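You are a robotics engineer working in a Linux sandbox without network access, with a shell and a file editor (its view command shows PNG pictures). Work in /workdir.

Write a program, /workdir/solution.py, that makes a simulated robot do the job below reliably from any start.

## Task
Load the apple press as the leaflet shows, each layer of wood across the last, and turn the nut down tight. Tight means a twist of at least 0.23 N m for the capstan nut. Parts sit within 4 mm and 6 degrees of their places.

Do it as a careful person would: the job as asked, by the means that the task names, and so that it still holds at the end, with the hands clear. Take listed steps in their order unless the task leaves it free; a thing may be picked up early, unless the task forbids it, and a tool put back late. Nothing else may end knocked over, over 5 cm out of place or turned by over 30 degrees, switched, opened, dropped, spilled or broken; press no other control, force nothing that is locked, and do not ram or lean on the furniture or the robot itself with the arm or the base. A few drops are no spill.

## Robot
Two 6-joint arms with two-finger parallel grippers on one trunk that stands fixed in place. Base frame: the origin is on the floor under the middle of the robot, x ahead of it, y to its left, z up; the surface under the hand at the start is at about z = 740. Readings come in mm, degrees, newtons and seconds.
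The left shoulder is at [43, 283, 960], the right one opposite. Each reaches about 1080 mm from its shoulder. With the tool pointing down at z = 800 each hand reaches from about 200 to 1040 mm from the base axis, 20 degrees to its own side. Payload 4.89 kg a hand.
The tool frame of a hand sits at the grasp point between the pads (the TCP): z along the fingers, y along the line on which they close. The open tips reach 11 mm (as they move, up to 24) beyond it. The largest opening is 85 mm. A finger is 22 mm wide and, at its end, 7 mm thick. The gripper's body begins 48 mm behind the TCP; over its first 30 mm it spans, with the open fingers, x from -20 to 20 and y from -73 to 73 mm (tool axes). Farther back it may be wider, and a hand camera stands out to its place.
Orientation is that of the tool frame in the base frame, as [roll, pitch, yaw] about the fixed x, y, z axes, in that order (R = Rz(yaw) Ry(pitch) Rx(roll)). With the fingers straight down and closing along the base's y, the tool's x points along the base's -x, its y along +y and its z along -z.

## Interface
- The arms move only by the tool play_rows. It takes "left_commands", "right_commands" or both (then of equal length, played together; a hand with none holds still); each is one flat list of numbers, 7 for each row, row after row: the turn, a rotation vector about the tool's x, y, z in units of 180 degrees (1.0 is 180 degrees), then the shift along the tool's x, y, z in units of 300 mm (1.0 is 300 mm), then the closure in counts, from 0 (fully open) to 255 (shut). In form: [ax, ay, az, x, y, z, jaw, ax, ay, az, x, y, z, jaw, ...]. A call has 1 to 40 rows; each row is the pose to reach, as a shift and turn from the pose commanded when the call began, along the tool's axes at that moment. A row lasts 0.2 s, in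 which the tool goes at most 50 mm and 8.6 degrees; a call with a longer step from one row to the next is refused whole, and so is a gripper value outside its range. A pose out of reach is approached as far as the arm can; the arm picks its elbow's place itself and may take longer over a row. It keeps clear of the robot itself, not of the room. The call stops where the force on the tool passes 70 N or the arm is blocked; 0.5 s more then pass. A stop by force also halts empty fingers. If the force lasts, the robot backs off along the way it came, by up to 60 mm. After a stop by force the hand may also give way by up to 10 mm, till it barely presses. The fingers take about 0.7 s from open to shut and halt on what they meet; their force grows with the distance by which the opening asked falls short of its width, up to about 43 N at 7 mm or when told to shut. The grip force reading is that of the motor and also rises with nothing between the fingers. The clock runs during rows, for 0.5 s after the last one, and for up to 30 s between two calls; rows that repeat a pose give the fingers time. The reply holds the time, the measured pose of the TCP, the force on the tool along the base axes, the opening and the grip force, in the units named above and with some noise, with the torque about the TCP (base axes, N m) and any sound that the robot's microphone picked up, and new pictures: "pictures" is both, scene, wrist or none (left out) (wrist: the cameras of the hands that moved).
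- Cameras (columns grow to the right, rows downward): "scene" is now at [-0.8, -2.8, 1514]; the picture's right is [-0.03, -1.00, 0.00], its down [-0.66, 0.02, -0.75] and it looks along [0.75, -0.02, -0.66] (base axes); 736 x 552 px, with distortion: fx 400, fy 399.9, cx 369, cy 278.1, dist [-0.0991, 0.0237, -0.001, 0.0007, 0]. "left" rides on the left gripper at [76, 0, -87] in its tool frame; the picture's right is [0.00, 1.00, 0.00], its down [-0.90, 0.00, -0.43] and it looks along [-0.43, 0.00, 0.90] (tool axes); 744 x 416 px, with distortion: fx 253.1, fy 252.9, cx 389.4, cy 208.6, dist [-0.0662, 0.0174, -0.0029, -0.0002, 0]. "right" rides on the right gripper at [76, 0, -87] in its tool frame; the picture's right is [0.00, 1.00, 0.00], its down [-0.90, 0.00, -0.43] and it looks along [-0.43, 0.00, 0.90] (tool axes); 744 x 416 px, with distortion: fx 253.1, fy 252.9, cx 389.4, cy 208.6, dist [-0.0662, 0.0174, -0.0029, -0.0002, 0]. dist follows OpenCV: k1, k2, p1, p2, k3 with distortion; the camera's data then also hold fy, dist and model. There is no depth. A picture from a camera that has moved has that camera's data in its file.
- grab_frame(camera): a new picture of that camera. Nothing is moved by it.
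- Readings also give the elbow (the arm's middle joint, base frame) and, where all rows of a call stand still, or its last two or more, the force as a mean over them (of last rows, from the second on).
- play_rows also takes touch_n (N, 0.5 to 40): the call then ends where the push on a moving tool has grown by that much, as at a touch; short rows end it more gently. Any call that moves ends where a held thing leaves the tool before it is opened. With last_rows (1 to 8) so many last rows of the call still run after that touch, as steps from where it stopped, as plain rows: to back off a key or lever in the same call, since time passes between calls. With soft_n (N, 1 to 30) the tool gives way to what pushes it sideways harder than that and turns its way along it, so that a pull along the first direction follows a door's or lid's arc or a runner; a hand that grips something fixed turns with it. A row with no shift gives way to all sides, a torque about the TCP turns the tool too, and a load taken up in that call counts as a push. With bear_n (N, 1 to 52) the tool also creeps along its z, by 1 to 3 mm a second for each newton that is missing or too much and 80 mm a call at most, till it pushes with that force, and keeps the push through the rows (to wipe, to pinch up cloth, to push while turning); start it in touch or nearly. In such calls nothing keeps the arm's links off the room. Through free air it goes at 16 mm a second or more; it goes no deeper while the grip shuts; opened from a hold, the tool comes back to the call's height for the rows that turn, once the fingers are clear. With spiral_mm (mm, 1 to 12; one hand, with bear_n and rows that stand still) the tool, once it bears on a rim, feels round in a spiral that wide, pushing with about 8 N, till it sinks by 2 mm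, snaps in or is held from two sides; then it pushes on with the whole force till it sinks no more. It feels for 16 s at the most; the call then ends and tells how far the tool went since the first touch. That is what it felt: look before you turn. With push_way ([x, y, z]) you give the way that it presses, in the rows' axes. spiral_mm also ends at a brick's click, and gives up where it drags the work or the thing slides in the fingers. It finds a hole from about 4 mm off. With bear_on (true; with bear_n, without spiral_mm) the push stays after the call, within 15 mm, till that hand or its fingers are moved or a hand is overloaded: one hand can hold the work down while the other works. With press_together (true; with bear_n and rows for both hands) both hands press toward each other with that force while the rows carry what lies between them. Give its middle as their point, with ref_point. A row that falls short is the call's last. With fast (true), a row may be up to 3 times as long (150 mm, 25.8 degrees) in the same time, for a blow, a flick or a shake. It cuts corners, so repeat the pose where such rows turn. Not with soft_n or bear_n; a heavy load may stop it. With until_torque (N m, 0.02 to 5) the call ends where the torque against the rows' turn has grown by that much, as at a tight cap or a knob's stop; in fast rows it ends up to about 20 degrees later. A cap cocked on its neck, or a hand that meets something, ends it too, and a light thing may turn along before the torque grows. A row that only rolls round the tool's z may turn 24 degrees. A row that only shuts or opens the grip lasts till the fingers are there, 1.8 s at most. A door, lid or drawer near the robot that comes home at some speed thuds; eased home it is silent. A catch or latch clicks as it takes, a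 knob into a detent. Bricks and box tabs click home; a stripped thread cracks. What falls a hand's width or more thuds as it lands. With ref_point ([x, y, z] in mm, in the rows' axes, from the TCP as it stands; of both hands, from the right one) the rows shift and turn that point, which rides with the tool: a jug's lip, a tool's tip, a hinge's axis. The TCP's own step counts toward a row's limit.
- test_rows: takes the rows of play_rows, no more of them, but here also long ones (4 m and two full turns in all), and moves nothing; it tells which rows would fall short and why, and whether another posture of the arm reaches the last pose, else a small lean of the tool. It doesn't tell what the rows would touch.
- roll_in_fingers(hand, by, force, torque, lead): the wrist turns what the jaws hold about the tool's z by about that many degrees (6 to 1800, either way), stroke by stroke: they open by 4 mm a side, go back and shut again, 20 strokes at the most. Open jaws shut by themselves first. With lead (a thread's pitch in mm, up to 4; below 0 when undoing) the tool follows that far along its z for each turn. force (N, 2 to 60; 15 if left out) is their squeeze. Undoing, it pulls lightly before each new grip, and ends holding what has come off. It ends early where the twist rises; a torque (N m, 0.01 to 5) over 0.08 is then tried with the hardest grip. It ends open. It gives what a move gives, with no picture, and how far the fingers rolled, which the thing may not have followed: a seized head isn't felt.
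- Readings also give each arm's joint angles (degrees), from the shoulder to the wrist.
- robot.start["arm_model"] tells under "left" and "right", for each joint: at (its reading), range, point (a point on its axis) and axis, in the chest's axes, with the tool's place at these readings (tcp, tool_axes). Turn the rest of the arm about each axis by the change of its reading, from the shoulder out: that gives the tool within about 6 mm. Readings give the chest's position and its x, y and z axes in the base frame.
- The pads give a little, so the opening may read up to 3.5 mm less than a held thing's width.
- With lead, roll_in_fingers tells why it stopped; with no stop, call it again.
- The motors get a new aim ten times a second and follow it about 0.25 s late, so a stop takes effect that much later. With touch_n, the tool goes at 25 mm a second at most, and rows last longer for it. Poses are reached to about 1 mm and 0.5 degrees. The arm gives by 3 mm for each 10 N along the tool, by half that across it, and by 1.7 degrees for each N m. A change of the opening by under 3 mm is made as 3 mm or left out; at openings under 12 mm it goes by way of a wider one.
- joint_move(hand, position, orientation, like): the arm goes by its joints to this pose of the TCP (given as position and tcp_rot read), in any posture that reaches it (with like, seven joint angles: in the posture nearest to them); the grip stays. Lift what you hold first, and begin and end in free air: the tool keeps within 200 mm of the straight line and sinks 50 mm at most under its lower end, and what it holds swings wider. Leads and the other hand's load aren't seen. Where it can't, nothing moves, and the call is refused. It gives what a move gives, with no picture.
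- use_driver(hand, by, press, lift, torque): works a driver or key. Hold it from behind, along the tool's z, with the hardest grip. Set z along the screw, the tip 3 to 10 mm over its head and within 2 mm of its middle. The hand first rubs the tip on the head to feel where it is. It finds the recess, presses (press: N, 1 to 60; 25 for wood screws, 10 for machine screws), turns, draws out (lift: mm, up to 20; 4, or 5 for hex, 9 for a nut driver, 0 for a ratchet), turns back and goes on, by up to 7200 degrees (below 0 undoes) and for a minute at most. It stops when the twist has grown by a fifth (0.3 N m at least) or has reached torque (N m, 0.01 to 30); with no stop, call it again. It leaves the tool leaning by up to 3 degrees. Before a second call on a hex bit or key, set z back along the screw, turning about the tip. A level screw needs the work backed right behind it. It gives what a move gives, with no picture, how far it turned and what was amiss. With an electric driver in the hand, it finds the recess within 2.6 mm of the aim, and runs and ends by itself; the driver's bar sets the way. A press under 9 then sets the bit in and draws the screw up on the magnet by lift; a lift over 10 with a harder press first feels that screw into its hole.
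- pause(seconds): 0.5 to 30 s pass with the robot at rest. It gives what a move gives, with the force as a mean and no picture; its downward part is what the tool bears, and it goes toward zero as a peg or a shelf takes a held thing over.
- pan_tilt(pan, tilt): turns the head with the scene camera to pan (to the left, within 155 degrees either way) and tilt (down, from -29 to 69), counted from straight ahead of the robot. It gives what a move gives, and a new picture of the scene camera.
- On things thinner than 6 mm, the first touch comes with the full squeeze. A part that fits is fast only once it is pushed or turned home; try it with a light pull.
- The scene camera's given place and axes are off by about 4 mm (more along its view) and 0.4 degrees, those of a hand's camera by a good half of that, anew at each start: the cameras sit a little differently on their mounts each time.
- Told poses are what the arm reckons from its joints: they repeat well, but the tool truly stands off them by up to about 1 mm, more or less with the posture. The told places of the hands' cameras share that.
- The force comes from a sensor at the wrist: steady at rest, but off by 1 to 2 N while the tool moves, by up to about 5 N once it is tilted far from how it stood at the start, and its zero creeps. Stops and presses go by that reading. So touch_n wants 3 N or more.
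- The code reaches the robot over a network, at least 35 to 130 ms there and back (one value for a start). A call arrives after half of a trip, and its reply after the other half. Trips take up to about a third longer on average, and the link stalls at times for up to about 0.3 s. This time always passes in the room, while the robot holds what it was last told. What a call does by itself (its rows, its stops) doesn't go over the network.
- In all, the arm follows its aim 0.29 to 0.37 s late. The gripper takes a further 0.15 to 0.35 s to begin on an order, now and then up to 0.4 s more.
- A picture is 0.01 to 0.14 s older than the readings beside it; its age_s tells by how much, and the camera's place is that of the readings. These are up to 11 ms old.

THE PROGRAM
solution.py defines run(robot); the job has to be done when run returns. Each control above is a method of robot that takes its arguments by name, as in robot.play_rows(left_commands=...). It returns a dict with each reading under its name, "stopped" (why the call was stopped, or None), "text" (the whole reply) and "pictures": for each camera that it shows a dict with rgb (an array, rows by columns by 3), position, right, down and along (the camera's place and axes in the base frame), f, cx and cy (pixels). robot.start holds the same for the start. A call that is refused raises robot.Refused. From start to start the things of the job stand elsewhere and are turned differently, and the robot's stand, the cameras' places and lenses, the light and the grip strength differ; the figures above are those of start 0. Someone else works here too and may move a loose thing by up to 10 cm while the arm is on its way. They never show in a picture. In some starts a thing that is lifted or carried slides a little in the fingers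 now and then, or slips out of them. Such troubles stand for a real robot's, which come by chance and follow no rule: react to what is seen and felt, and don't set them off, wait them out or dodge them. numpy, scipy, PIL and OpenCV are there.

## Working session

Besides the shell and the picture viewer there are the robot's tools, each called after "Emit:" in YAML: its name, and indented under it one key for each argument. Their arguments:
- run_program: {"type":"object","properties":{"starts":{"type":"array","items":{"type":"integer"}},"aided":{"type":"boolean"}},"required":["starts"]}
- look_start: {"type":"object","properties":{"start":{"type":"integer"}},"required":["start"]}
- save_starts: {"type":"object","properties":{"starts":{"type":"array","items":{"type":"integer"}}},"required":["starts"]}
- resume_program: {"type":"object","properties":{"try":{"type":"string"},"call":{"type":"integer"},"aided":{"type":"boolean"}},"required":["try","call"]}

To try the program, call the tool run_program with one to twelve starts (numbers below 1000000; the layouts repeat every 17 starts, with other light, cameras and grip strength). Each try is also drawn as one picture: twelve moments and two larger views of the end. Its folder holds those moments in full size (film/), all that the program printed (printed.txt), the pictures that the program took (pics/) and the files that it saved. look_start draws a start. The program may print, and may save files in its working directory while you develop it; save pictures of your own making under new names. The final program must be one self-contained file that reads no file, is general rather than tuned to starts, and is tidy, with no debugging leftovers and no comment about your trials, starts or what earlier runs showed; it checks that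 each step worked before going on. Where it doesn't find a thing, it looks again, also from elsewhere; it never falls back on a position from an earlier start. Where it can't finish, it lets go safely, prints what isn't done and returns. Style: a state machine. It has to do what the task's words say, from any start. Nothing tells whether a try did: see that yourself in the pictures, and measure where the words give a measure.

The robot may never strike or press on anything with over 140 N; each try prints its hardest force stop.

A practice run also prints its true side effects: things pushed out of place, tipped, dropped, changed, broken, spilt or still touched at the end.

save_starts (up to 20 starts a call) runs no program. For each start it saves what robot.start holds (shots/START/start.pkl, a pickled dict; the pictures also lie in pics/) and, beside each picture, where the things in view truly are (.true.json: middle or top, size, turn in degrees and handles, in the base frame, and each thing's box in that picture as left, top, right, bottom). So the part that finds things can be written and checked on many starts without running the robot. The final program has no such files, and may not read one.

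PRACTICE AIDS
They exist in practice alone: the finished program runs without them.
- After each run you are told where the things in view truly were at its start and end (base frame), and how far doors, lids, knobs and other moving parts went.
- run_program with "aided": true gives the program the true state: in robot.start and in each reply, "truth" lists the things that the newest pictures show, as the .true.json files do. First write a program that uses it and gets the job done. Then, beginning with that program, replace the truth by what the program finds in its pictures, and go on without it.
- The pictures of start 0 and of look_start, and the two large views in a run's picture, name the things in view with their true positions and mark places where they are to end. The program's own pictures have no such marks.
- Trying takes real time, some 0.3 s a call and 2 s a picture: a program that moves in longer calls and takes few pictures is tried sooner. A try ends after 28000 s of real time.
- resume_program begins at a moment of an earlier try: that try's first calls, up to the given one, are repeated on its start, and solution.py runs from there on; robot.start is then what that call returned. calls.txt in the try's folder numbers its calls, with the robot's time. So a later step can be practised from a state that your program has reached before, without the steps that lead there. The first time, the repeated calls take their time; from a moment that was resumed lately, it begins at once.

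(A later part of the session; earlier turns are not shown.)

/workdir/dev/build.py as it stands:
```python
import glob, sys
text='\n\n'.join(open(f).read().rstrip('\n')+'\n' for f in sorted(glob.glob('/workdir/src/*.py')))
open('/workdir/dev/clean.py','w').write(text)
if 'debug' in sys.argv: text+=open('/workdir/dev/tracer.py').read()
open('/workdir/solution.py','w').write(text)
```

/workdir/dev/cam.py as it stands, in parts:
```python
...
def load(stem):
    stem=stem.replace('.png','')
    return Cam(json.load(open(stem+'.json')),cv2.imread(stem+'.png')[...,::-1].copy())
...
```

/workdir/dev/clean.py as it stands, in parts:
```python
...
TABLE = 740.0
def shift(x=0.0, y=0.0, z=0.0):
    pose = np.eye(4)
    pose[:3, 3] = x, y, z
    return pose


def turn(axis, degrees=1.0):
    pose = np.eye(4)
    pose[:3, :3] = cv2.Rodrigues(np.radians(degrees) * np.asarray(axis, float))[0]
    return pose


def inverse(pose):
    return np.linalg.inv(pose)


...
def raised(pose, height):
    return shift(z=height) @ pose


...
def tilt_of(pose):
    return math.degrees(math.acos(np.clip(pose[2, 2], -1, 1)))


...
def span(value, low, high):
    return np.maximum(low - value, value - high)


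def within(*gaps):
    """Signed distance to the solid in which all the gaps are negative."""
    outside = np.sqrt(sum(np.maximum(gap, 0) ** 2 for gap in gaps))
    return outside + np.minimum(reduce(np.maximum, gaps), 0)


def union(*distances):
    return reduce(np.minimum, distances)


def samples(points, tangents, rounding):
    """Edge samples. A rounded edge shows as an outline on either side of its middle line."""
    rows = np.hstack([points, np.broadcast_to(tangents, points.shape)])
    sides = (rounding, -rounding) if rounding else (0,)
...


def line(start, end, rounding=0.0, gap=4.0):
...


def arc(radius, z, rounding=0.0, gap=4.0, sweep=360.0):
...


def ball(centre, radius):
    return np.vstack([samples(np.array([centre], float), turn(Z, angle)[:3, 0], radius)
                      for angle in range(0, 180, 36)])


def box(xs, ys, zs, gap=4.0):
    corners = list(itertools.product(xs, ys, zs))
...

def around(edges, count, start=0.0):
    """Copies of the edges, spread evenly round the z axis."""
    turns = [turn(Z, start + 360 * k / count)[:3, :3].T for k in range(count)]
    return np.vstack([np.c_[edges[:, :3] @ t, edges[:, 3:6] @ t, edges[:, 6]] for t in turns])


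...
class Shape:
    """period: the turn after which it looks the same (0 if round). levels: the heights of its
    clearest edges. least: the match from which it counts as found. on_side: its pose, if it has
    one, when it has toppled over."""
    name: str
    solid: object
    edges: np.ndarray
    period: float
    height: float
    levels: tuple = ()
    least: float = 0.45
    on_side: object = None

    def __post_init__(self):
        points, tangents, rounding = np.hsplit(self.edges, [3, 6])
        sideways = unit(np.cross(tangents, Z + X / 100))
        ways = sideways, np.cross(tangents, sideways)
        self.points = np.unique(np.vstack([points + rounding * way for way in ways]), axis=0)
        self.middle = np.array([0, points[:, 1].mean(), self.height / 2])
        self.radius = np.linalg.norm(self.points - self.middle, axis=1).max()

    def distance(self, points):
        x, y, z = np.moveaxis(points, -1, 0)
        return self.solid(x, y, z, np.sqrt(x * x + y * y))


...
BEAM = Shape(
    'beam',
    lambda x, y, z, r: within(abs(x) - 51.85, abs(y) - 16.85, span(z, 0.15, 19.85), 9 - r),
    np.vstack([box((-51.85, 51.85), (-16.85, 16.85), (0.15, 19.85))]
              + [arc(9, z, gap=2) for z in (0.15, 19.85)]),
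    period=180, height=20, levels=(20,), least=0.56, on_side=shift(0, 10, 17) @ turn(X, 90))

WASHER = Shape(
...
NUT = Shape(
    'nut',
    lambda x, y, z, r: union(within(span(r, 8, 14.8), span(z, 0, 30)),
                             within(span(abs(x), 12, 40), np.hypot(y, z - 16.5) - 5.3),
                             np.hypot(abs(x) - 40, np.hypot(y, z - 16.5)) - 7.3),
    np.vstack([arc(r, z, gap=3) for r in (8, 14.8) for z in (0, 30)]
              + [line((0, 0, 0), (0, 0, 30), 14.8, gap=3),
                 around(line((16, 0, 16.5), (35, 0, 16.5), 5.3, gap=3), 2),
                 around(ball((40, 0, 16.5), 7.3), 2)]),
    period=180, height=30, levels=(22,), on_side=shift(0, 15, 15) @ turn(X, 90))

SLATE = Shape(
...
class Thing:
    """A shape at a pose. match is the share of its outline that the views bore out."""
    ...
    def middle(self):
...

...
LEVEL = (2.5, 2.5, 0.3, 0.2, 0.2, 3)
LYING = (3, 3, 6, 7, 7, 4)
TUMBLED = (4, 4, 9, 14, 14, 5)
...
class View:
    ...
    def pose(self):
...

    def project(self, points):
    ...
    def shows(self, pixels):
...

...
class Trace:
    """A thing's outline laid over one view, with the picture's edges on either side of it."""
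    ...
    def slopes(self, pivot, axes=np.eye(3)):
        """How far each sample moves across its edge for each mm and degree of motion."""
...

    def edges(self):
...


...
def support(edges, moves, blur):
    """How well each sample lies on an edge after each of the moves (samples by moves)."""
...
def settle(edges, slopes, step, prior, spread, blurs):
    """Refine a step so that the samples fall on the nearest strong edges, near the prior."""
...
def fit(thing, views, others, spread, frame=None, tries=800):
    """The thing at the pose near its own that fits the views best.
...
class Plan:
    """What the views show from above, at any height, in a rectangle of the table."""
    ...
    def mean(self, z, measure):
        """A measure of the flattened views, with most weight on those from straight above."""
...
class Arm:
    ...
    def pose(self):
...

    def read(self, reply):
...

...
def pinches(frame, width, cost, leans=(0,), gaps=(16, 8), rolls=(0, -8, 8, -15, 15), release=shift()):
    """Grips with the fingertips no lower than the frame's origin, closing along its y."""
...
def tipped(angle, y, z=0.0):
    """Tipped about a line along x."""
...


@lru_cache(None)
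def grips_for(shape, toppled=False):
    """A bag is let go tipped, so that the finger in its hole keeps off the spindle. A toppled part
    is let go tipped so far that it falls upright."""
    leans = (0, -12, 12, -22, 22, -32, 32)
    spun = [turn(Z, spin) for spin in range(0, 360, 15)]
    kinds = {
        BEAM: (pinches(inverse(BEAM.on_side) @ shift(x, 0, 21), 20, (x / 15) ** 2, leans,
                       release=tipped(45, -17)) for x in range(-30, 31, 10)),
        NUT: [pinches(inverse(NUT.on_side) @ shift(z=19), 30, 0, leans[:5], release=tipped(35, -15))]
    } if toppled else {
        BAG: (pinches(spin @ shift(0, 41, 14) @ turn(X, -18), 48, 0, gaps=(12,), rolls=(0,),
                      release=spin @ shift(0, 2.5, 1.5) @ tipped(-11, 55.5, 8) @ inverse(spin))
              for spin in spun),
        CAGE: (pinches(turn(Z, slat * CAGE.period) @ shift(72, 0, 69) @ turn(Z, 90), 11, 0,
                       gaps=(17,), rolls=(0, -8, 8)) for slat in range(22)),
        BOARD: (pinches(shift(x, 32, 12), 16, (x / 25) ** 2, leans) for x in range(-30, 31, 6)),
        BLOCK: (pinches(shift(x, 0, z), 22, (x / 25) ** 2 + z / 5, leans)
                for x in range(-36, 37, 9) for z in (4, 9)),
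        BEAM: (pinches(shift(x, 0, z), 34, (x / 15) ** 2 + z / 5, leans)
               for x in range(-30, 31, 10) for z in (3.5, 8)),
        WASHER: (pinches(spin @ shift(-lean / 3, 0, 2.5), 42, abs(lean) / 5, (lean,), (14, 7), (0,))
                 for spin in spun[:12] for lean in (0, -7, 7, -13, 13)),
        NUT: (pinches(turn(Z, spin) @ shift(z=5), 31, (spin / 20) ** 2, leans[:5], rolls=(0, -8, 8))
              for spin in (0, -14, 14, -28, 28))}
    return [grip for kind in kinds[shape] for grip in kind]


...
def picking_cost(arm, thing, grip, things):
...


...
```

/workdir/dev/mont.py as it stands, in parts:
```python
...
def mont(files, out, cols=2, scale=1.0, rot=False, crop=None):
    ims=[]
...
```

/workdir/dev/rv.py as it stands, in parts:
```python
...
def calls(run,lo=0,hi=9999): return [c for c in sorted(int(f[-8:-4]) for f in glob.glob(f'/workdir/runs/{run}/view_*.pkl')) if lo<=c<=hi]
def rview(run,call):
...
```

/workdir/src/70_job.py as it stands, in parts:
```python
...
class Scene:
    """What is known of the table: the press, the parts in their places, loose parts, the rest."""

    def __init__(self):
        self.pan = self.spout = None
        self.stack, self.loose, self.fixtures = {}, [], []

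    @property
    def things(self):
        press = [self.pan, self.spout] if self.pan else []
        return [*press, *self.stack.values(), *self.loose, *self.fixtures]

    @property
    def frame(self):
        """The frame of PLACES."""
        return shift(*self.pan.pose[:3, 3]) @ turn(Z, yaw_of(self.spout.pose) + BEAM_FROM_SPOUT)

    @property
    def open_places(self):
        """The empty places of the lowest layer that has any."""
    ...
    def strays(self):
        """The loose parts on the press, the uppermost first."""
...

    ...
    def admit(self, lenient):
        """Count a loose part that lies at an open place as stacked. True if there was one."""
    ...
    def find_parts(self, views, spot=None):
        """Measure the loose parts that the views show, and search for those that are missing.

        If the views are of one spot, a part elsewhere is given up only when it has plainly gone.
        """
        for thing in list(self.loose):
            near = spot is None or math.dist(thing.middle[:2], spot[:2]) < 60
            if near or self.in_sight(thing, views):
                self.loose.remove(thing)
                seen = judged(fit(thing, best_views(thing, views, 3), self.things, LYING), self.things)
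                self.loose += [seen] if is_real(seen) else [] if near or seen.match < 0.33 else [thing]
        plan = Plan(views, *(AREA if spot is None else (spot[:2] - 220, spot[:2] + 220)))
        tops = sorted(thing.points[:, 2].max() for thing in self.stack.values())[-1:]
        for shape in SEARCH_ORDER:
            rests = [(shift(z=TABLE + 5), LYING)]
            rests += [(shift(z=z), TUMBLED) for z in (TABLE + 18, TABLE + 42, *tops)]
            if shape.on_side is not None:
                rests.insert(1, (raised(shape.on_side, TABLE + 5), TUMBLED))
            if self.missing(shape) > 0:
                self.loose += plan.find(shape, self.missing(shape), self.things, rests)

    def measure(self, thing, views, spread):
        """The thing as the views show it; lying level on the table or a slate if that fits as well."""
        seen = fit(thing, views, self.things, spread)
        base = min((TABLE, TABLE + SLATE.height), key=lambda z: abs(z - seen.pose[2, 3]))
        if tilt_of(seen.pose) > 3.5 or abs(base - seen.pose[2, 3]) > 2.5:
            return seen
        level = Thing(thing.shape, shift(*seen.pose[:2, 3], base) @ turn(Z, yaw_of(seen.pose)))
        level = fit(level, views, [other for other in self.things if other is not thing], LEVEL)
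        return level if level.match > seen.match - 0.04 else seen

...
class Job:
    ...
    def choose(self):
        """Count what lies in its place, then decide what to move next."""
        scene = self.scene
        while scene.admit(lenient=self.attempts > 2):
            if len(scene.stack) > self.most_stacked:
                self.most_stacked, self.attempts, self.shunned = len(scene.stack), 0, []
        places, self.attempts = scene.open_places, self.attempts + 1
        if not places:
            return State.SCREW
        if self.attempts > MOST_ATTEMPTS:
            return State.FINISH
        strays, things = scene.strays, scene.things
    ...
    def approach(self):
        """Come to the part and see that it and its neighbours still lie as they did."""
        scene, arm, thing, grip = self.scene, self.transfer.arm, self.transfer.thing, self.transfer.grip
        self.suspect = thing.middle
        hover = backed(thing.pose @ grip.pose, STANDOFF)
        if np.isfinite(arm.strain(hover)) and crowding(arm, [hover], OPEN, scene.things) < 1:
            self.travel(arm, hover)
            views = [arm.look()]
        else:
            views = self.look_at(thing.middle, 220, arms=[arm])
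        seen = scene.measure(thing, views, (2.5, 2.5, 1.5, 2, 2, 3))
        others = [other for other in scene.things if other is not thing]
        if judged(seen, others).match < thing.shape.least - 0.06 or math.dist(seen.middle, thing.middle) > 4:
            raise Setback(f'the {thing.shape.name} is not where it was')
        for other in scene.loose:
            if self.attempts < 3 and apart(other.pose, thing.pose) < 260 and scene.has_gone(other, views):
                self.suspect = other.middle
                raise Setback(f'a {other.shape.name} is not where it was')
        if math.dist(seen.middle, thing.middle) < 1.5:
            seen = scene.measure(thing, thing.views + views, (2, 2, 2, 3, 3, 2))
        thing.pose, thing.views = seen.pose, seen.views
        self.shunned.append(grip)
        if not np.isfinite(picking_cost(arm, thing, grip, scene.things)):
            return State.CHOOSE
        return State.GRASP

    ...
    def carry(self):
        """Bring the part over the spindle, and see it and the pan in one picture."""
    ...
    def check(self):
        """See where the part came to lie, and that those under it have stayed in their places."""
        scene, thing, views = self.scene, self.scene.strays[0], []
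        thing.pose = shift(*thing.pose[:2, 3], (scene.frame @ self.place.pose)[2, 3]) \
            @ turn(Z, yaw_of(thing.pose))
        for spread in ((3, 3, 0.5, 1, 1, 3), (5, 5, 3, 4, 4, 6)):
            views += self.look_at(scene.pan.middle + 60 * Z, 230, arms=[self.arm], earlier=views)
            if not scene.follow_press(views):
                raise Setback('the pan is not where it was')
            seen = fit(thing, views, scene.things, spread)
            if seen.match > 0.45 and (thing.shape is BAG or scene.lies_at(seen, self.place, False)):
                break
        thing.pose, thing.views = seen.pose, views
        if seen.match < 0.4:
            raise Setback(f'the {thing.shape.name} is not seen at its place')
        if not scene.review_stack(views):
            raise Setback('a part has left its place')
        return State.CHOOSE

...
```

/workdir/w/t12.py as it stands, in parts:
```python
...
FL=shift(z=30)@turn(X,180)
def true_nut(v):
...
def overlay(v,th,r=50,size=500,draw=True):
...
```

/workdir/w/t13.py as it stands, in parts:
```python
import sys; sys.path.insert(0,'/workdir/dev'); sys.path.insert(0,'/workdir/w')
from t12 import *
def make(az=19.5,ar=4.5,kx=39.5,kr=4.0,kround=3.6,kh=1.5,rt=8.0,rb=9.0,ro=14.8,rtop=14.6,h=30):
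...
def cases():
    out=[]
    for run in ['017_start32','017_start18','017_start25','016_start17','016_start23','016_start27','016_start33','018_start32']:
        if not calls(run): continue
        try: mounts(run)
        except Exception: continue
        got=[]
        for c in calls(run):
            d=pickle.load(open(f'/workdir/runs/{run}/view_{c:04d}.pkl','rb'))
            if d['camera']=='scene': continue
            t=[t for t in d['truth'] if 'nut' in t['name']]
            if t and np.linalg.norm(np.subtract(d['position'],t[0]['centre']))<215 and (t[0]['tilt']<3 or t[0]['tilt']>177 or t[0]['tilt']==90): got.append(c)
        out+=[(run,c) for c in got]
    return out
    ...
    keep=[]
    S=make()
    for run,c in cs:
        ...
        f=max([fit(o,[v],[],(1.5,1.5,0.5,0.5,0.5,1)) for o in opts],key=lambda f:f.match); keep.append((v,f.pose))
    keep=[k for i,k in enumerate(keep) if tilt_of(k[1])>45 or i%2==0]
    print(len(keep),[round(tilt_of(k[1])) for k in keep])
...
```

```bash
cd /workdir && export OMP_NUM_THREADS=1 OPENBLAS_NUM_THREADS=1 && sed -e 's/<215/<270/; s/or i%2==0/or True/' -e 's/p=dict(az=19.5.*/p=dict(az=20.3,ar=5.3,kx=40.1,kr=4.0,kround=3.6,kh=1.9,rt=8.2,rb=9.4,ro=15.4,rtop=15.8,h=30)/' -e 's/S=make()$/S=make(az=20.3,ar=5.3,kx=40.1,kr=4.0,kround=3.6,kh=1.9,rt=8.2,rb=9.4,ro=15.4,rtop=15.8,h=30)/' w/t13.py > w/t14.py && cat >> w/t14.py <<'EOF'
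    S=make(**p); ims=[]
    for run,c in [('017_start32',494),('017_start32',513),('017_start32',582),('017_start32',621),('017_start32',520),('017_start32',610)]:
        v=rview(run,c); th=Thing(S,true_nut(v).pose)
        fs=[fit(o,[v],[],(1.5,1.5,0.5,1,1,1)) for o in (th,Thing(S,th.pose@FL))]; print(c,[round(f.match,2) for f in fs])
        ims.append(overlay(v,max(fs,key=lambda f:f.match)))
    mont(ims,'w/a.png',3,1)
EOF
python3 w/t14.py
```

```text
55
35 [0, 0, 180, 180, 90, 0, 0, 1, 0, 0, 0, 0, 0, 0, 0, 0, 0, 90, 90, 0, 0, 0, 0, 0, 1, 0, 0, 0, 0, 0, 0, 0, 0, 0, 0]
0.7052223395281576
0.713 {'az': 20.3, 'ar': 5.3, 'kx': 40.1, 'kr': 4.0, 'kround': 3.6, 'kh': 1.9, 'rt': 8.2, 'rb': 9.4, 'ro': 15.4, 'rtop': 15.8, 'h': 29.2}
0.719 {'az': 19.9, 'ar': 5.3, 'kx': 40.5, 'kr': 4.0, 'kround': 3.6, 'kh': 1.9, 'rt': 8.2, 'rb': 9.8, 'ro': 15.8, 'rtop': 15.8, 'h': 28.8}
0.724 {'az': 19.5, 'ar': 5.3, 'kx': 40.5, 'kr': 4.0, 'kround': 3.6, 'kh': 1.9, 'rt': 8.2, 'rb': 9.8, 'ro': 15.8, 'rtop': 15.8, 'h': 28.8}
0.728 {'az': 19.7, 'ar': 5.3, 'kx': 40.5, 'kr': 4.0, 'kround': 3.6, 'kh': 1.9, 'rt': 8.2, 'rb': 9.6, 'ro': 15.8, 'rtop': 15.8, 'h': 28.8}
0.728 {'az': 19.7, 'ar': 5.3, 'kx': 40.3, 'kr': 4.0, 'kround': 3.6, 'kh': 1.9, 'rt': 8.2, 'rb': 9.6, 'ro': 15.8, 'rtop': 15.8, 'h': 28.8}
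494 [0.69, 0.46]
513 [0.67, 0.48]
582 [0.71, 0.33]
621 [0.73, 0.44]
520 [0.58, 0.32]
610 [0.54, 0.35]
```

View /workdir/w/a.png

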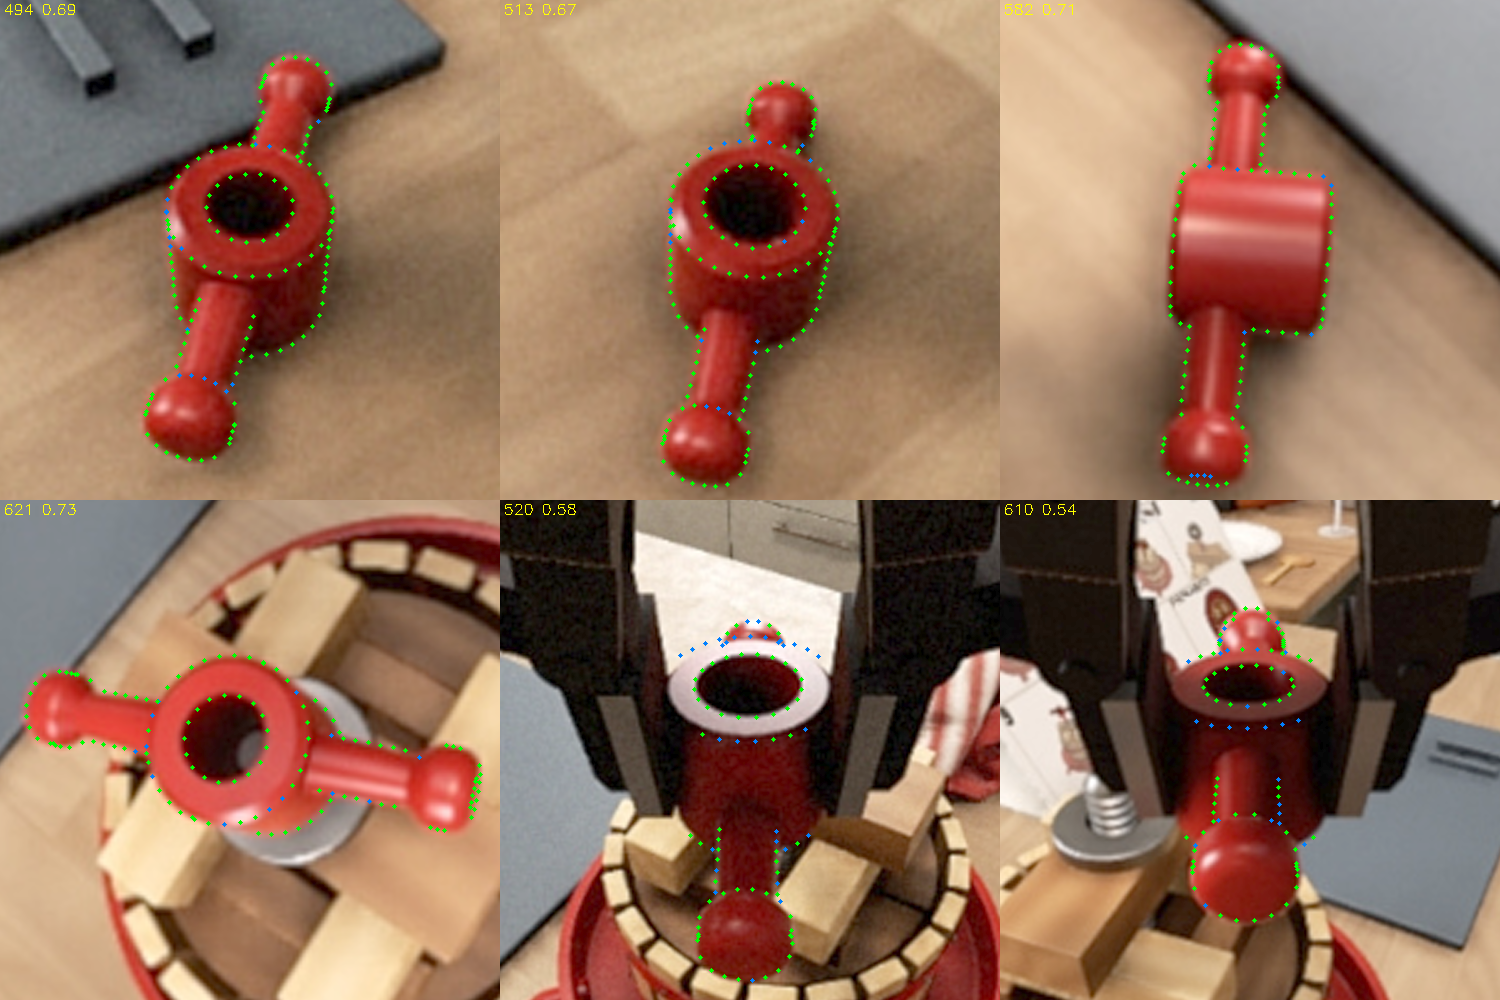

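```bash
cd /workdir && export OMP_NUM_THREADS=1 OPENBLAS_NUM_THREADS=1 && cat > w/t15.py <<'EOF'
import sys; sys.path.insert(0,'/workdir/dev'); sys.path.insert(0,'/workdir/w')
from t14 import *
def mk(az=20,ar=5.3,k0=38.4,k1=42.2,kr=4.0,kround=3.6,rt=8.2,rb=9.6,ro=15.8,rf=14.6,c=1.2,mode=0):
    knob=turn(Y,90)[:3,:3].T
    def lathe(e,x): return np.c_[e[:,:3]@knob+(x,0,az),e[:,3:6]@knob,e[:,6]]
    arm=np.vstack([line((16,0,az),(33,0,az),ar,gap=2.5)]+[lathe(arc(kr,0,kround,gap=3),x) for x in (k0,k1)]+[line((k0,0,az),(k1,0,az),kr+kround,gap=1.5)])
    hub=[arc(rt,30,gap=3),arc(rb,0,gap=3),line((0,0,c),(0,0,30-c),ro,gap=3)]
    if mode==0: hub+=[arc(rf,z,gap=3) for z in (0,30)]; sol=lambda r,z: within(span(r,rt+c,ro-c-0.1),span(z,c,30-c))-c if 0 else within(span(r,rt,ro),span(z,0,30),(r-rf)*.7+(abs(z-15)-15)*.7)
    if mode==1: hub+=[arc(ro,z,gap=3) for z in (c,30-c)]; sol=lambda r,z: within(span(r,rt,ro),span(z,c,30-c))
    if mode==2: hub+=[arc(rf,z,gap=3) for z in (0,30)]+[arc(ro-c,z,c,gap=3) for z in (c,30-c)]; sol=lambda r,z: within(span(r,rt+c,ro-c),span(z,c,30-c))-c
    return Shape('nut',lambda x,y,z,r: union(sol(r,z),within(span(abs(x),12,40),np.hypot(y,z-az)-ar),within(span(abs(x),k0,k1),np.hypot(y,z-az)-kr)-kround),
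      np.vstack(hub+[around(arm,2)]),period=180,height=30,levels=(22,),on_side=NUT.on_side)
S=mk(); keep=[]
extra=[(r,c) for r in ['017_start32','017_start18','016_start17','016_start23','016_start27'] for c in calls(r) if c>200]
for run,c in cases()+extra:
    d=pickle.load(open(f'/workdir/runs/{run}/view_{c:04d}.pkl','rb'))
    t=[t for t in d['truth'] if 'nut' in t['name']]
    if not t or (run,c) in [k[2] for k in keep]: continue
    dist=np.linalg.norm(np.subtract(d['position'],t[0]['centre']))
    if dist>270 or not (t[0]['tilt']<3 or t[0]['tilt']>177 or t[0]['tilt']==90): continue
    v=rview(run,c); th=Thing(S,true_nut(v).pose)
    if dist>140 and v.shows(v.project(th.points)).mean()<0.5: continue
    opts=[th] if not 45<tilt_of(th.pose)<135 else [th,Thing(S,th.pose@FL)]
    f=max([fit(o,[v],[],(1.5,1.5,0.5,0.5,0.5,1)) for o in opts],key=lambda f:f.match); keep.append((v,f.pose,(run,c),dist<140,th))
print(len(keep),sum(k[3] for k in keep))
def score(**p):
    S=mk(**p); tot=[]; err=[]
    for v,P,_,close,th in keep:
        tr=Trace(Thing(S,P),v,(),4); e=tr.edges(); sl=tr.slopes(P[:3,3]); st=settle(e,sl,np.zeros(6),np.zeros(6),(1.5,1.5,1.5,1,1,1),[1.2,1,0.8,0.8])
        tot.append(support(e,(sl@st)[:,None],1.0).mean()); err.append(P[2,3]+st[2]-th.pose[2,3] if tilt_of(P)<45 else np.nan)
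    tot=np.array(tot); err=np.array(err); cl=np.array([k[3] for k in keep]); return np.round([tot[~cl].mean(),tot[cl].mean(),np.nanmean(err[~cl]),np.nanmean(err[cl])],3)
for p in [dict(mode=0),dict(mode=1),dict(mode=2),dict(mode=0,rf=15),dict(mode=0,rf=15.3),dict(mode=0,rf=15,az=21),dict(mode=0,rf=15,az=20.5),dict(mode=2,az=20.5),dict(mode=2,az=21),dict(mode=2,az=20.5,rf=15),dict(mode=2,az=20.5,ar=5),dict(mode=2,az=20.5,ro=16),dict(mode=2,az=20.5,ro=15.5),dict(mode=2,az=20.5,c=.8),dict(mode=2,az=20.5,rt=8.5),dict(mode=2,az=20.5,rt=8)]:
    print(p,score(**p))
EOF
python3 w/t15.py
```

```text
35 5
{'mode': 0} [0.75  0.66  0.244 0.409]
{'mode': 1} [0.765 0.655 0.167 0.225]
{'mode': 2} [0.73  0.634 0.014 0.1  ]
{'mode': 0, 'rf': 15} [0.729 0.629 0.308 0.23 ]
{'mode': 0, 'rf': 15.3} [0.726 0.603 0.2   0.225]
{'mode': 0, 'rf': 15, 'az': 21} [0.713 0.617 0.084 0.024]
{'mode': 0, 'rf': 15, 'az': 20.5} [0.724 0.624 0.211 0.145]
{'mode': 2, 'az': 20.5} [ 0.728  0.629 -0.083  0.065]
{'mode': 2, 'az': 21} [ 0.717  0.626 -0.195 -0.011]
{'mode': 2, 'az': 20.5, 'rf': 15} [ 0.716  0.62  -0.028 -0.1  ]
{'mode': 2, 'az': 20.5, 'ar': 5} [ 0.719  0.633 -0.004  0.097]
{'mode': 2, 'az': 20.5, 'ro': 16} [ 0.725  0.621 -0.396  0.12 ]
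{'mode': 2, 'az': 20.5, 'ro': 15.5} [0.716 0.639 0.265 0.219]
{'mode': 2, 'az': 20.5, 'c': 0.8} [ 0.719  0.619 -0.198  0.088]
{'mode': 2, 'az': 20.5, 'rt': 8.5} [ 0.725  0.635 -0.164 -0.029]
{'mode': 2, 'az': 20.5, 'rt': 8} [ 0.721  0.619 -0.005  0.111]
```

```bash
cd /workdir && export OMP_NUM_THREADS=1 OPENBLAS_NUM_THREADS=1 && cat > w/t16.py <<'EOF'
import sys; sys.path.insert(0,'/workdir/dev')
from rv import *
from mont import mont
ims=[]
for run in ['017_start21','017_start25','016_start27','016_start23']:
    vs=[rview(run,c) for c in calls(run,0,30)]
    vs=[v for v in vs]
    P=Plan(vs,(150,-900),(1400,900),cell=3)
    im=P.mean(TABLE,lambda a:a[...,0]),P.mean(TABLE,lambda a:a[...,1]),P.mean(TABLE,lambda a:a[...,2])
    im=np.clip(np.dstack(im[::-1])-25,0,255).astype(np.uint8)[::-1,::-1].copy()
    for x in (330,1130): cv2.line(im,(0,int((1400-x)/3)),(im.shape[1],int((1400-x)/3)),(0,255,0),1)
    for y in (-740,740): cv2.line(im,(int((900-y)/3),0),(int((900-y)/3),im.shape[0]),(0,255,0),1)
    ims.append(im)
mont(ims,'w/a.png',2,1)
EOF
python3 w/t16.py
```

```text
(no output)
```

View /workdir/w/a.png

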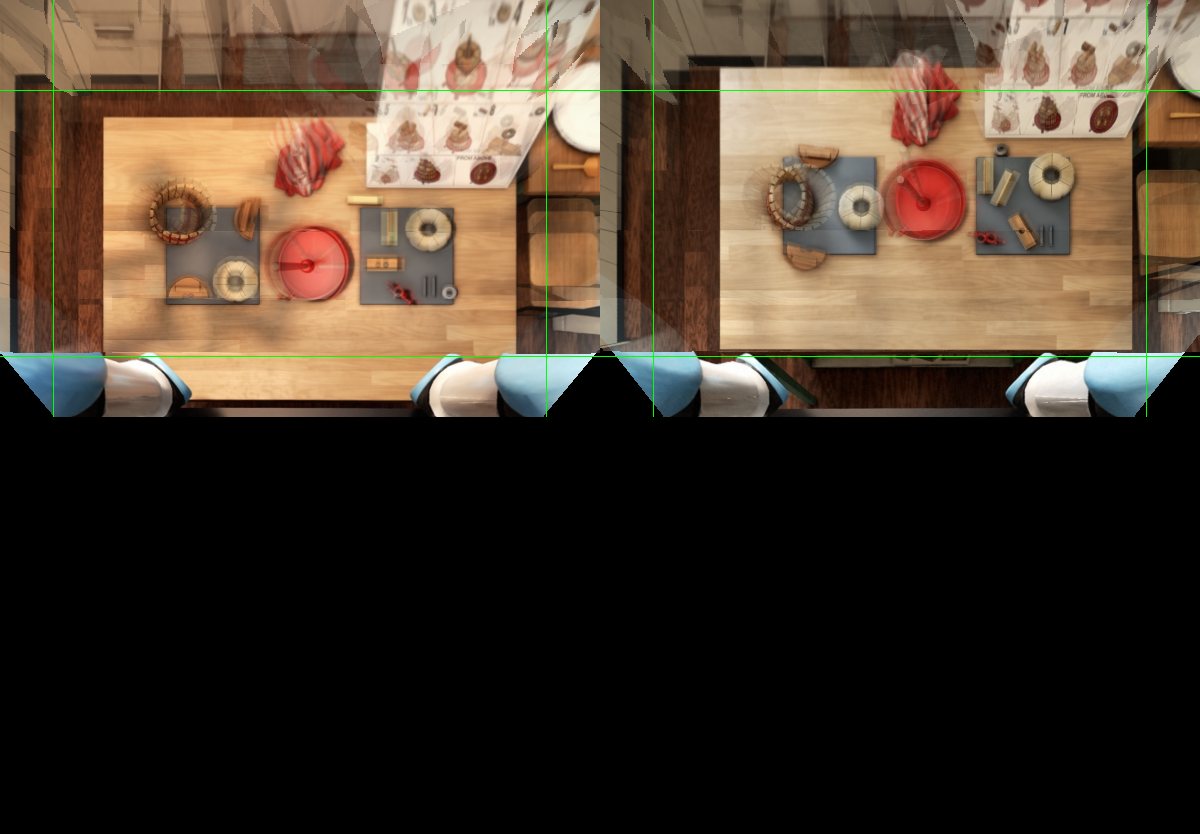

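```bash
cd /workdir && export OMP_NUM_THREADS=1 OPENBLAS_NUM_THREADS=1 && python3 - <<'EOF'
def sub(p,*pairs):
    s=open(p).read()
    for a,b in pairs:
        assert s.count(a)==1,(p,a,s.count(a)); s=s.replace(a,b)
    open(p,'w').write(s)
sub('src/20_shapes.py',
("""def ball(centre, radius):
    return np.vstack([samples(np.array([centre], float), turn(Z, angle)[:3, 0], radius)
                      for angle in range(0, 180, 36)])


""",""),
('''def around(edges, count, start=0.0):
    """Copies of the edges, spread evenly round the z axis."""
    turns = [turn(Z, start + 360 * k / count)[:3, :3].T for k in range(count)]
    return np.vstack([np.c_[edges[:, :3] @ t, edges[:, 3:6] @ t, edges[:, 6]] for t in turns])
''','''def moved(edges, pose):
    return np.c_[carry(pose, edges[:, :3]), edges[:, 3:6] @ pose[:3, :3].T, edges[:, 6]]


def around(edges, count):
    """Copies of the edges, spread evenly round the z axis."""
    return np.vstack([moved(edges, turn(Z, 360 * k / count)) for k in range(count)])
'''),
("""on_side: its pose, if it has
    one, when it has toppled over.\"\"\"""","""rests: the poses in which it
    can lie, the upright one first.\"\"\""""),
("    on_side: object = None\n","    rests: tuple = (shift(),)\n"),
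("least=0.56, on_side=shift(0, 10, 17) @ turn(X, 90))","least=0.56,\n    rests=(shift(), shift(0, 10, 17) @ turn(X, 90)))"),
("""    lambda x, y, z, r: union(within(span(r, 8, 14.8), span(z, 0, 30)),
                             within(span(abs(x), 12, 40), np.hypot(y, z - 16.5) - 5.3),
                             np.hypot(abs(x) - 40, np.hypot(y, z - 16.5)) - 7.3),
    np.vstack([arc(r, z, gap=3) for r in (8, 14.8) for z in (0, 30)]
              + [line((0, 0, 0), (0, 0, 30), 14.8, gap=3),
                 around(line((16, 0, 16.5), (35, 0, 16.5), 5.3, gap=3), 2),
                 around(ball((40, 0, 16.5), 7.3), 2)]),
    period=180, height=30, levels=(22,), on_side=shift(0, 15, 15) @ turn(X, 90))
""","""    lambda x, y, z, r: union(within(span(r, 8.2, 15.8), span(z, 1.2, 28.8)),
                             within(span(abs(x), 12, 40), np.hypot(y, z - 20.2) - 5.3),
                             within(span(abs(x), 38.4, 42.2), np.hypot(y, z - 20.2) - 4) - 3.6),
    np.vstack([arc(r, z, gap=3) for r, z in ((9.6, 0), (15.8, 1.2), (15.8, 28.8), (8.2, 30))]
              + [line((0, 0, 1.2), (0, 0, 28.8), 15.8, gap=3)]
              + [around(moved(edges, shift(z=20.2) @ turn(Y, 90)), 2) for edges in (
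                  line((0, 0, 16), (0, 0, 33), 5.3, gap=2.5), arc(4, 38.4, 3.6, gap=3),
                  line((0, 0, 38.4), (0, 0, 42.2), 7.6, gap=1.5), arc(4, 42.2, 3.6, gap=3))]),
    period=180, height=30, levels=(22,), least=0.52,
    rests=(shift(), shift(0, 15, 15.8) @ turn(X, 90), shift(z=30) @ turn(Y, 180)))
"""),
("""    @property
    def toppled(self):
        return self.shape.on_side is not None and tilt_of(self.pose) > 55
""",'''    @property
    def toppled(self):
        """The number of the rest that it is nearest to; 0 if it is upright."""
        return int(np.argmax([self.pose[2, :3] @ rest[2, :3] for rest in self.shape.rests]))
'''))
sub('src/60_plan.py',
("def grips_for(shape, toppled=False):","def grips_for(shape, toppled=0):"),
("is let go tipped so far that it falls upright.","is let go tipped so far that it falls upright, or else onto its side."),
("""    kinds = {
        BEAM: (pinches(inverse(BEAM.on_side) @ shift(x, 0, 21), 20, (x / 15) ** 2, leans,
                       release=tipped(45, -17)) for x in range(-30, 31, 10)),
        NUT: [pinches(inverse(NUT.on_side) @ shift(z=19), 30, 0, leans[:5], release=tipped(35, -15))]
    } if toppled else {
""","""    ground = inverse(shape.rests[toppled])
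    kinds = {
        BEAM: (pinches(ground @ shift(x, 0, 21), 20, (x / 15) ** 2, leans, release=tipped(45, -17))
               for x in range(-30, 31, 10)),
        NUT: [pinches(ground @ shift(z=19), 30, 0, leans[:5], release=release) for release in (
            [tipped(35, -15)] if toppled == 1 else
            [tipped(30, -15) @ NUT.rests[1] @ turn(Z, spin) for spin in (0, 180)])]
    } if toppled else {
"""))
sub('src/70_job.py',
("""        for thing in list(self.loose):
            near = spot is None or math.dist(thing.middle[:2], spot[:2]) < 60
""","""        covered = self.strays[1:]
        for thing in list(self.loose):
            near = thing not in covered and (spot is None or math.dist(thing.middle[:2], spot[:2]) < 60)
"""),
("""            rests = [(shift(z=TABLE + 5), LYING)]
            rests += [(shift(z=z), TUMBLED) for z in (TABLE + 18, TABLE + 42, *tops)]
            if shape.on_side is not None:
                rests.insert(1, (raised(shape.on_side, TABLE + 5), TUMBLED))
""","""            rests = [(shift(z=TABLE + 5), LYING)]
            rests += [(raised(rest, TABLE + 5), TUMBLED) for rest in shape.rests[1:]]
            rests += [(shift(z=z), TUMBLED) for z in (TABLE + 18, TABLE + 42, *tops)]
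"""),
("""    def measure(self, thing, views, spread):
        \"\"\"The thing as the views show it; lying level on the table or a slate if that fits as well.\"\"\"
        seen = fit(thing, views, self.things, spread)
""","""    def measure(self, thing, views, spread):
        \"\"\"The thing as the views show it; lying level on the table or a slate if that fits as well.\"\"\"
        others = [other for other in self.things if other is not thing]
        seen = fit(thing, views, others, spread)
        if thing.shape is NUT:
            overturned = fit(Thing(NUT, thing.pose @ NUT.rests[2]), views, others, (3, 3, 3, 4, 4, 6))
            seen = overturned if overturned.match > seen.match + 0.03 else seen
"""),
("fit(level, views, [other for other in self.things if other is not thing], LEVEL)","fit(level, views, others, LEVEL)"),
("while scene.admit(lenient=self.attempts > 2):","lenient = self.attempts > 2 or len(scene.strays) > 1\n        while scene.admit(lenient):"),
("""        thing.pose, thing.views = seen.pose, seen.views
        self.shunned.append(grip)
        if not np.isfinite(picking_cost(arm, thing, grip, scene.things)):
""","""        overturned = tilt_of(inverse(thing.pose) @ seen.pose) > 90
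        thing.pose, thing.views = seen.pose, seen.views
        self.shunned.append(grip)
        if overturned or not np.isfinite(picking_cost(arm, thing, grip, scene.things)):
"""),
("""            seen = fit(thing, views, scene.things, spread)
            if seen.match > 0.45""","""            seen = scene.measure(thing, views, spread)
            if seen.match > 0.45"""))
EOF
python3 dev/build.py debug; grep -n "on_side" -r src dev/*.py w/t7.py | grep -v clean.py; cat dev/survtest.py dev/droptest.py
```

```text
dev/droptest.py:25:            d=rnd.uniform(-1,1,2)*110; rest=sh.on_side if sh.on_side is not None and rnd.random()<0.3 else np.eye(4)
import sys,time; sys.path.insert(0,'/workdir/dev')
from data import *
for k in map(int,sys.argv[1:]):
    t0=time.process_time()
    V,M=survey(k)
    print(k,[ (os.path.basename(v.name)) for v in V] if k==0 else '')
    over=[v for v in V if v.hand=='scene'][-1]
    views=[v for v in V if v.hand!='scene' and not os.path.basename(v.name).startswith('012')]
    sc=Scene()
    pan=find_pan(views)
    for h,sp in zip(('left','right'),(STANDING,FIXED)):
        calibrate(M[h],[v for v in views if v.hand==h],pan,sp)
    sc.find_press(views); sc.review_stack(views); sc.find_parts(views); sc.find_fixtures(over,views)
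    T=true_things(k); out=[]
    tp=[t for t in T if t.shape is PAN][0]
    out.append('pan %s sp %.1f m%.2f'%(np.round((sc.pan.pose-tp.pose)[:3,3],1),wrapped(yaw_of(sc.spout.pose)-yaw_of(tp.pose)),sc.spout.match))
    worst=0
    for t in T:
        if t.shape is PAN: continue
        c=[x for x in sc.things if x.shape is t.shape]
        if not c: out.append('MISSING '+t.shape.name); continue
        x=min(c,key=lambda x:np.linalg.norm(x.middle-t.middle)); e=np.linalg.norm(x.middle-t.middle)
        if e>2.5: out.append('%s err %.1f m%.2f'%(t.shape.name,e,x.match))
    out.append(str([t.shape.name[:4] for t in sc.fixtures]))
    out.append('minm %.2f'%min(t.match for t in sc.loose))
    print(k,'; '.join(out),'cpu',round(time.process_time()-t0),flush=True)
    pickle.dump([(t.shape.name,t.pose,t.match) for t in sc.things],open('/workdir/dev/world%d.pkl'%k,'wb'))
"""random level drop poses near each part's start: is there a transfer, else a push?"""
import sys,time,io,contextlib; sys.path.insert(0,'/workdir/dev')
from plantest import *
from collections import Counter
C=Counter()
def draw(s,t,poses,out):
    im=np.full((400,400,3),255,np.uint8); c=poses[0][:2,3]
    def dots(P,col):
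        for p in P: cv2.circle(im,(int(200-(p[1]-c[1])),int(200-(p[0]-c[0]))),1,col,-1)
    for o in s.things:
        if o is not t: dots(o.points,(150,150,150) if o.shape is SLATE else (0,0,0))
    for p,col in zip(poses,((0,0,255),(0,160,0),(255,0,0),(200,0,200))): dots(Thing(t.shape,p).points,col)
    cv2.putText(im,os.path.basename(out),(5,15),0,0.5,(255,0,0)); cv2.imwrite(out,im)
for k in map(int,sys.argv[1:]):
    rnd=np.random.default_rng(k)
    for idx in (0,2,3,5,6,7,8,9):
        J=job_for(k); s=J.scene
        for pl in PLACES[:idx]:
            s.loose.remove([t for t in s.loose if t.shape is pl.shape][0]); s.stack[pl]=Thing(pl.shape,s.frame@pl.pose)
        sh=PLACES[idx].shape; mine=[t for t in s.loose if t.shape is sh]
        for t in mine[1:]:
            s.loose.remove(t); pl=[p for p in PLACES if p.shape is sh and p not in s.stack][0]; s.stack[pl]=Thing(sh,s.frame@pl.pose)
        t=mine[0]; others=[o for o in s.things if o is not t]; p0=t.pose.copy()
        for _ in range(200):
            d=rnd.uniform(-1,1,2)*110; rest=sh.on_side if sh.on_side is not None and rnd.random()<0.3 else np.eye(4)
            P=shift(*p0[:2,3]+d,740)@turn(Z,yaw_of(p0)+rnd.normal()*25)@rest
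            if clearance(Thing(sh,raised(P,5)).points,[o for o in others if o.shape is SLATE],0).min()<0: P=raised(P,10)
            g=clearance(Thing(sh,P).points,[o for o in others if o.shape is not SLATE],30).min()
            if 0<g<12 and np.hypot(*(Thing(sh,P).points-s.pan.middle).T[:2]).min()>109: break
        else: continue
        t.pose=P; snaps=[]; t0=time.time(); trail=[]
        try:
            with contextlib.redirect_stdout(io.StringIO()):
                for _ in range(4):
                    snaps.append((J,t.pose.copy())); st=J.choose(); trail.append('t%.0f'%J.transfer.cost if J.transfer else 'none'); trail.append(st.name[:4]+('%.0f'%(J.transfer.cost if st is State.APPROACH else J.push.cost))+('v' if st is State.APPROACH and J.place is None else ''))
                    if st is State.FREE: J.push_part()
                    else: break
        except Setback as e: trail.append('SETBACK '+str(e))
        C[(len(snaps),trail[-1][:4])]+=1
        if len(snaps)>1 or 'SET' in trail[-1] or time.time()-t0>25: print(k,sh.name,'T' if t.toppled else '',P[:3,3].round(),trail,J.notes,round(time.time()-t0),flush=True); draw(s,t,[p for _,p in snaps],f'/workdir/w/d_{k}_{idx}.png')
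print(C)
```

```bash
cd /workdir && export OMP_NUM_THREADS=1 OPENBLAS_NUM_THREADS=1 && cat > dev/ed.py <<'EOF'
def sub(p,*pairs):
    p='/workdir/src/'+[f for f in __import__('os').listdir('/workdir/src') if f.startswith(str(p))][0]
    s=open(p).read()
    for a,b in pairs:
        assert s.count(a)==1,(p,a,s.count(a)); s=s.replace(a,b)
    open(p,'w').write(s)
EOF
PYTHONPATH=dev python3 - <<'EOF'
from ed import sub
sub(60,("""        NUT: [pinches(ground @ shift(z=19), 30, 0, leans[:5], release=release) for release in (
            [tipped(35, -15)] if toppled == 1 else
            [tipped(30, -15) @ NUT.rests[1] @ turn(Z, spin) for spin in (0, 180)])]
""","""        NUT: [pinches(ground @ shift(z=19), 30, 0, leans[:5],
                      release=tipped(35, -15) if toppled == 1 else tipped(30, -15) @ NUT.rests[1])]
"""))
EOF
python3 dev/build.py debug; sed -i "s/rest=sh.on_side if sh.on_side is not None and rnd.random()<0.3 else np.eye(4)/rest=sh.rests[rnd.integers(len(sh.rests))]/" dev/droptest.py
sed -i "s/    out.append('minm %.2f'%min(t.match for t in sc.loose))/    out.append('minm %.2f'%min(t.match for t in sc.loose)); n=[t for t in sc.loose if t.shape is NUT][0]; out.append('nut %.2f tilt %.0f flipped %.2f'%(n.match,tilt_of(n.pose),fit(Thing(NUT,n.pose@NUT.rests[2]),n.views,[],LYING).match))/" dev/survtest.py
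(python3 dev/survtest.py 1 2 3 4 5 6 7 8 > w/s1.txt 2>&1 &  python3 dev/survtest.py 9 10 11 12 13 14 15 16 > w/s2.txt 2>&1; wait); cat w/s1.txt w/s2.txt | grep ";" | cut -c1-200
```

```text
1 pan [ 1.2  0.4 -0.1] sp -0.9 m0.80; ['slat', 'slat', 'rail', 'leaf', 'clot']; minm 0.62; nut 0.74 tilt 2 flipped 0.54 cpu 22
2 pan [-0.3 -0.4 -0.1] sp 0.3 m0.70; ['slat', 'slat', 'rail', 'leaf', 'clot']; minm 0.61; nut 0.75 tilt 1 flipped 0.52 cpu 20
3 pan [-0.1  0.2  0. ] sp 0.6 m0.76; ['slat', 'slat', 'rail', 'leaf', 'clot']; minm 0.60; nut 0.67 tilt 2 flipped 0.54 cpu 22
4 pan [ 0.   0.7 -0.1] sp -0.6 m0.67; leaflet err 2.7 m0.64; ['slat', 'slat', 'rail', 'leaf', 'clot']; minm 0.60; nut 0.71 tilt 1 flipped 0.53 cpu 20
5 pan [1.  0.8 0. ] sp -1.0 m0.75; ['slat', 'slat', 'rail', 'leaf', 'clot']; minm 0.67; nut 0.69 tilt 1 flipped 0.54 cpu 20
6 pan [-0.6 -0.7  0. ] sp -0.4 m0.72; ['slat', 'slat', 'rail', 'leaf', 'clot']; minm 0.65; nut 0.73 tilt 2 flipped 0.56 cpu 20
7 pan [-0.6 -0.5 -0. ] sp 0.4 m0.70; leaflet err 3.9 m0.60; ['slat', 'slat', 'rail', 'leaf', 'clot']; minm 0.64; nut 0.69 tilt 2 flipped 0.55 cpu 21
8 pan [0.7 0.5 0. ] sp -0.1 m0.69; ['slat', 'slat', 'rail', 'leaf', 'clot']; minm 0.60; nut 0.68 tilt 2 flipped 0.52 cpu 20
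9 pan [0.8 0.5 0. ] sp 0.3 m0.69; ['slat', 'slat', 'rail', 'leaf', 'clot']; minm 0.59; nut 0.67 tilt 2 flipped 0.48 cpu 29
10 pan [0.1 0.2 0. ] sp 0.3 m0.72; ['slat', 'slat', 'rail', 'leaf', 'clot']; minm 0.59; nut 0.72 tilt 1 flipped 0.49 cpu 25
11 pan [ 0.9  0.5 -0. ] sp -0.1 m0.70; ['slat', 'slat', 'rail', 'leaf', 'clot']; minm 0.58; nut 0.66 tilt 1 flipped 0.49 cpu 19
12 pan [ 0.2 -0.2  0. ] sp 0.3 m0.71; ['slat', 'slat', 'rail', 'leaf', 'clot']; minm 0.60; nut 0.65 tilt 2 flipped 0.49 cpu 20
13 pan [-1. -1. -0.] sp 0.6 m0.66; ['slat', 'slat', 'rail', 'leaf', 'clot']; minm 0.55; nut 0.70 tilt 2 flipped 0.53 cpu 25
14 pan [ 0.8 -0.3 -0. ] sp -0.4 m0.78; ['slat', 'slat', 'rail', 'leaf', 'clot']; minm 0.64; nut 0.71 tilt 0 flipped 0.54 cpu 20
15 pan [-1.9  1.6 -0. ] sp -0.4 m0.66; half-moon board err 2.7 m0.73; block err 2.7 m0.71; half-moon board err 2.7 m0.68; block err 2.8 m0.73; washer err 2.6 m0.79; nut err 2.7 m0.64; ['slat', 'slat',
16 pan [-0.4  0.6  0. ] sp -0.5 m0.72; ['slat', 'slat', 'rail', 'leaf', 'clot']; minm 0.62; nut 0.67 tilt 1 flipped 0.52 cpu 21
```

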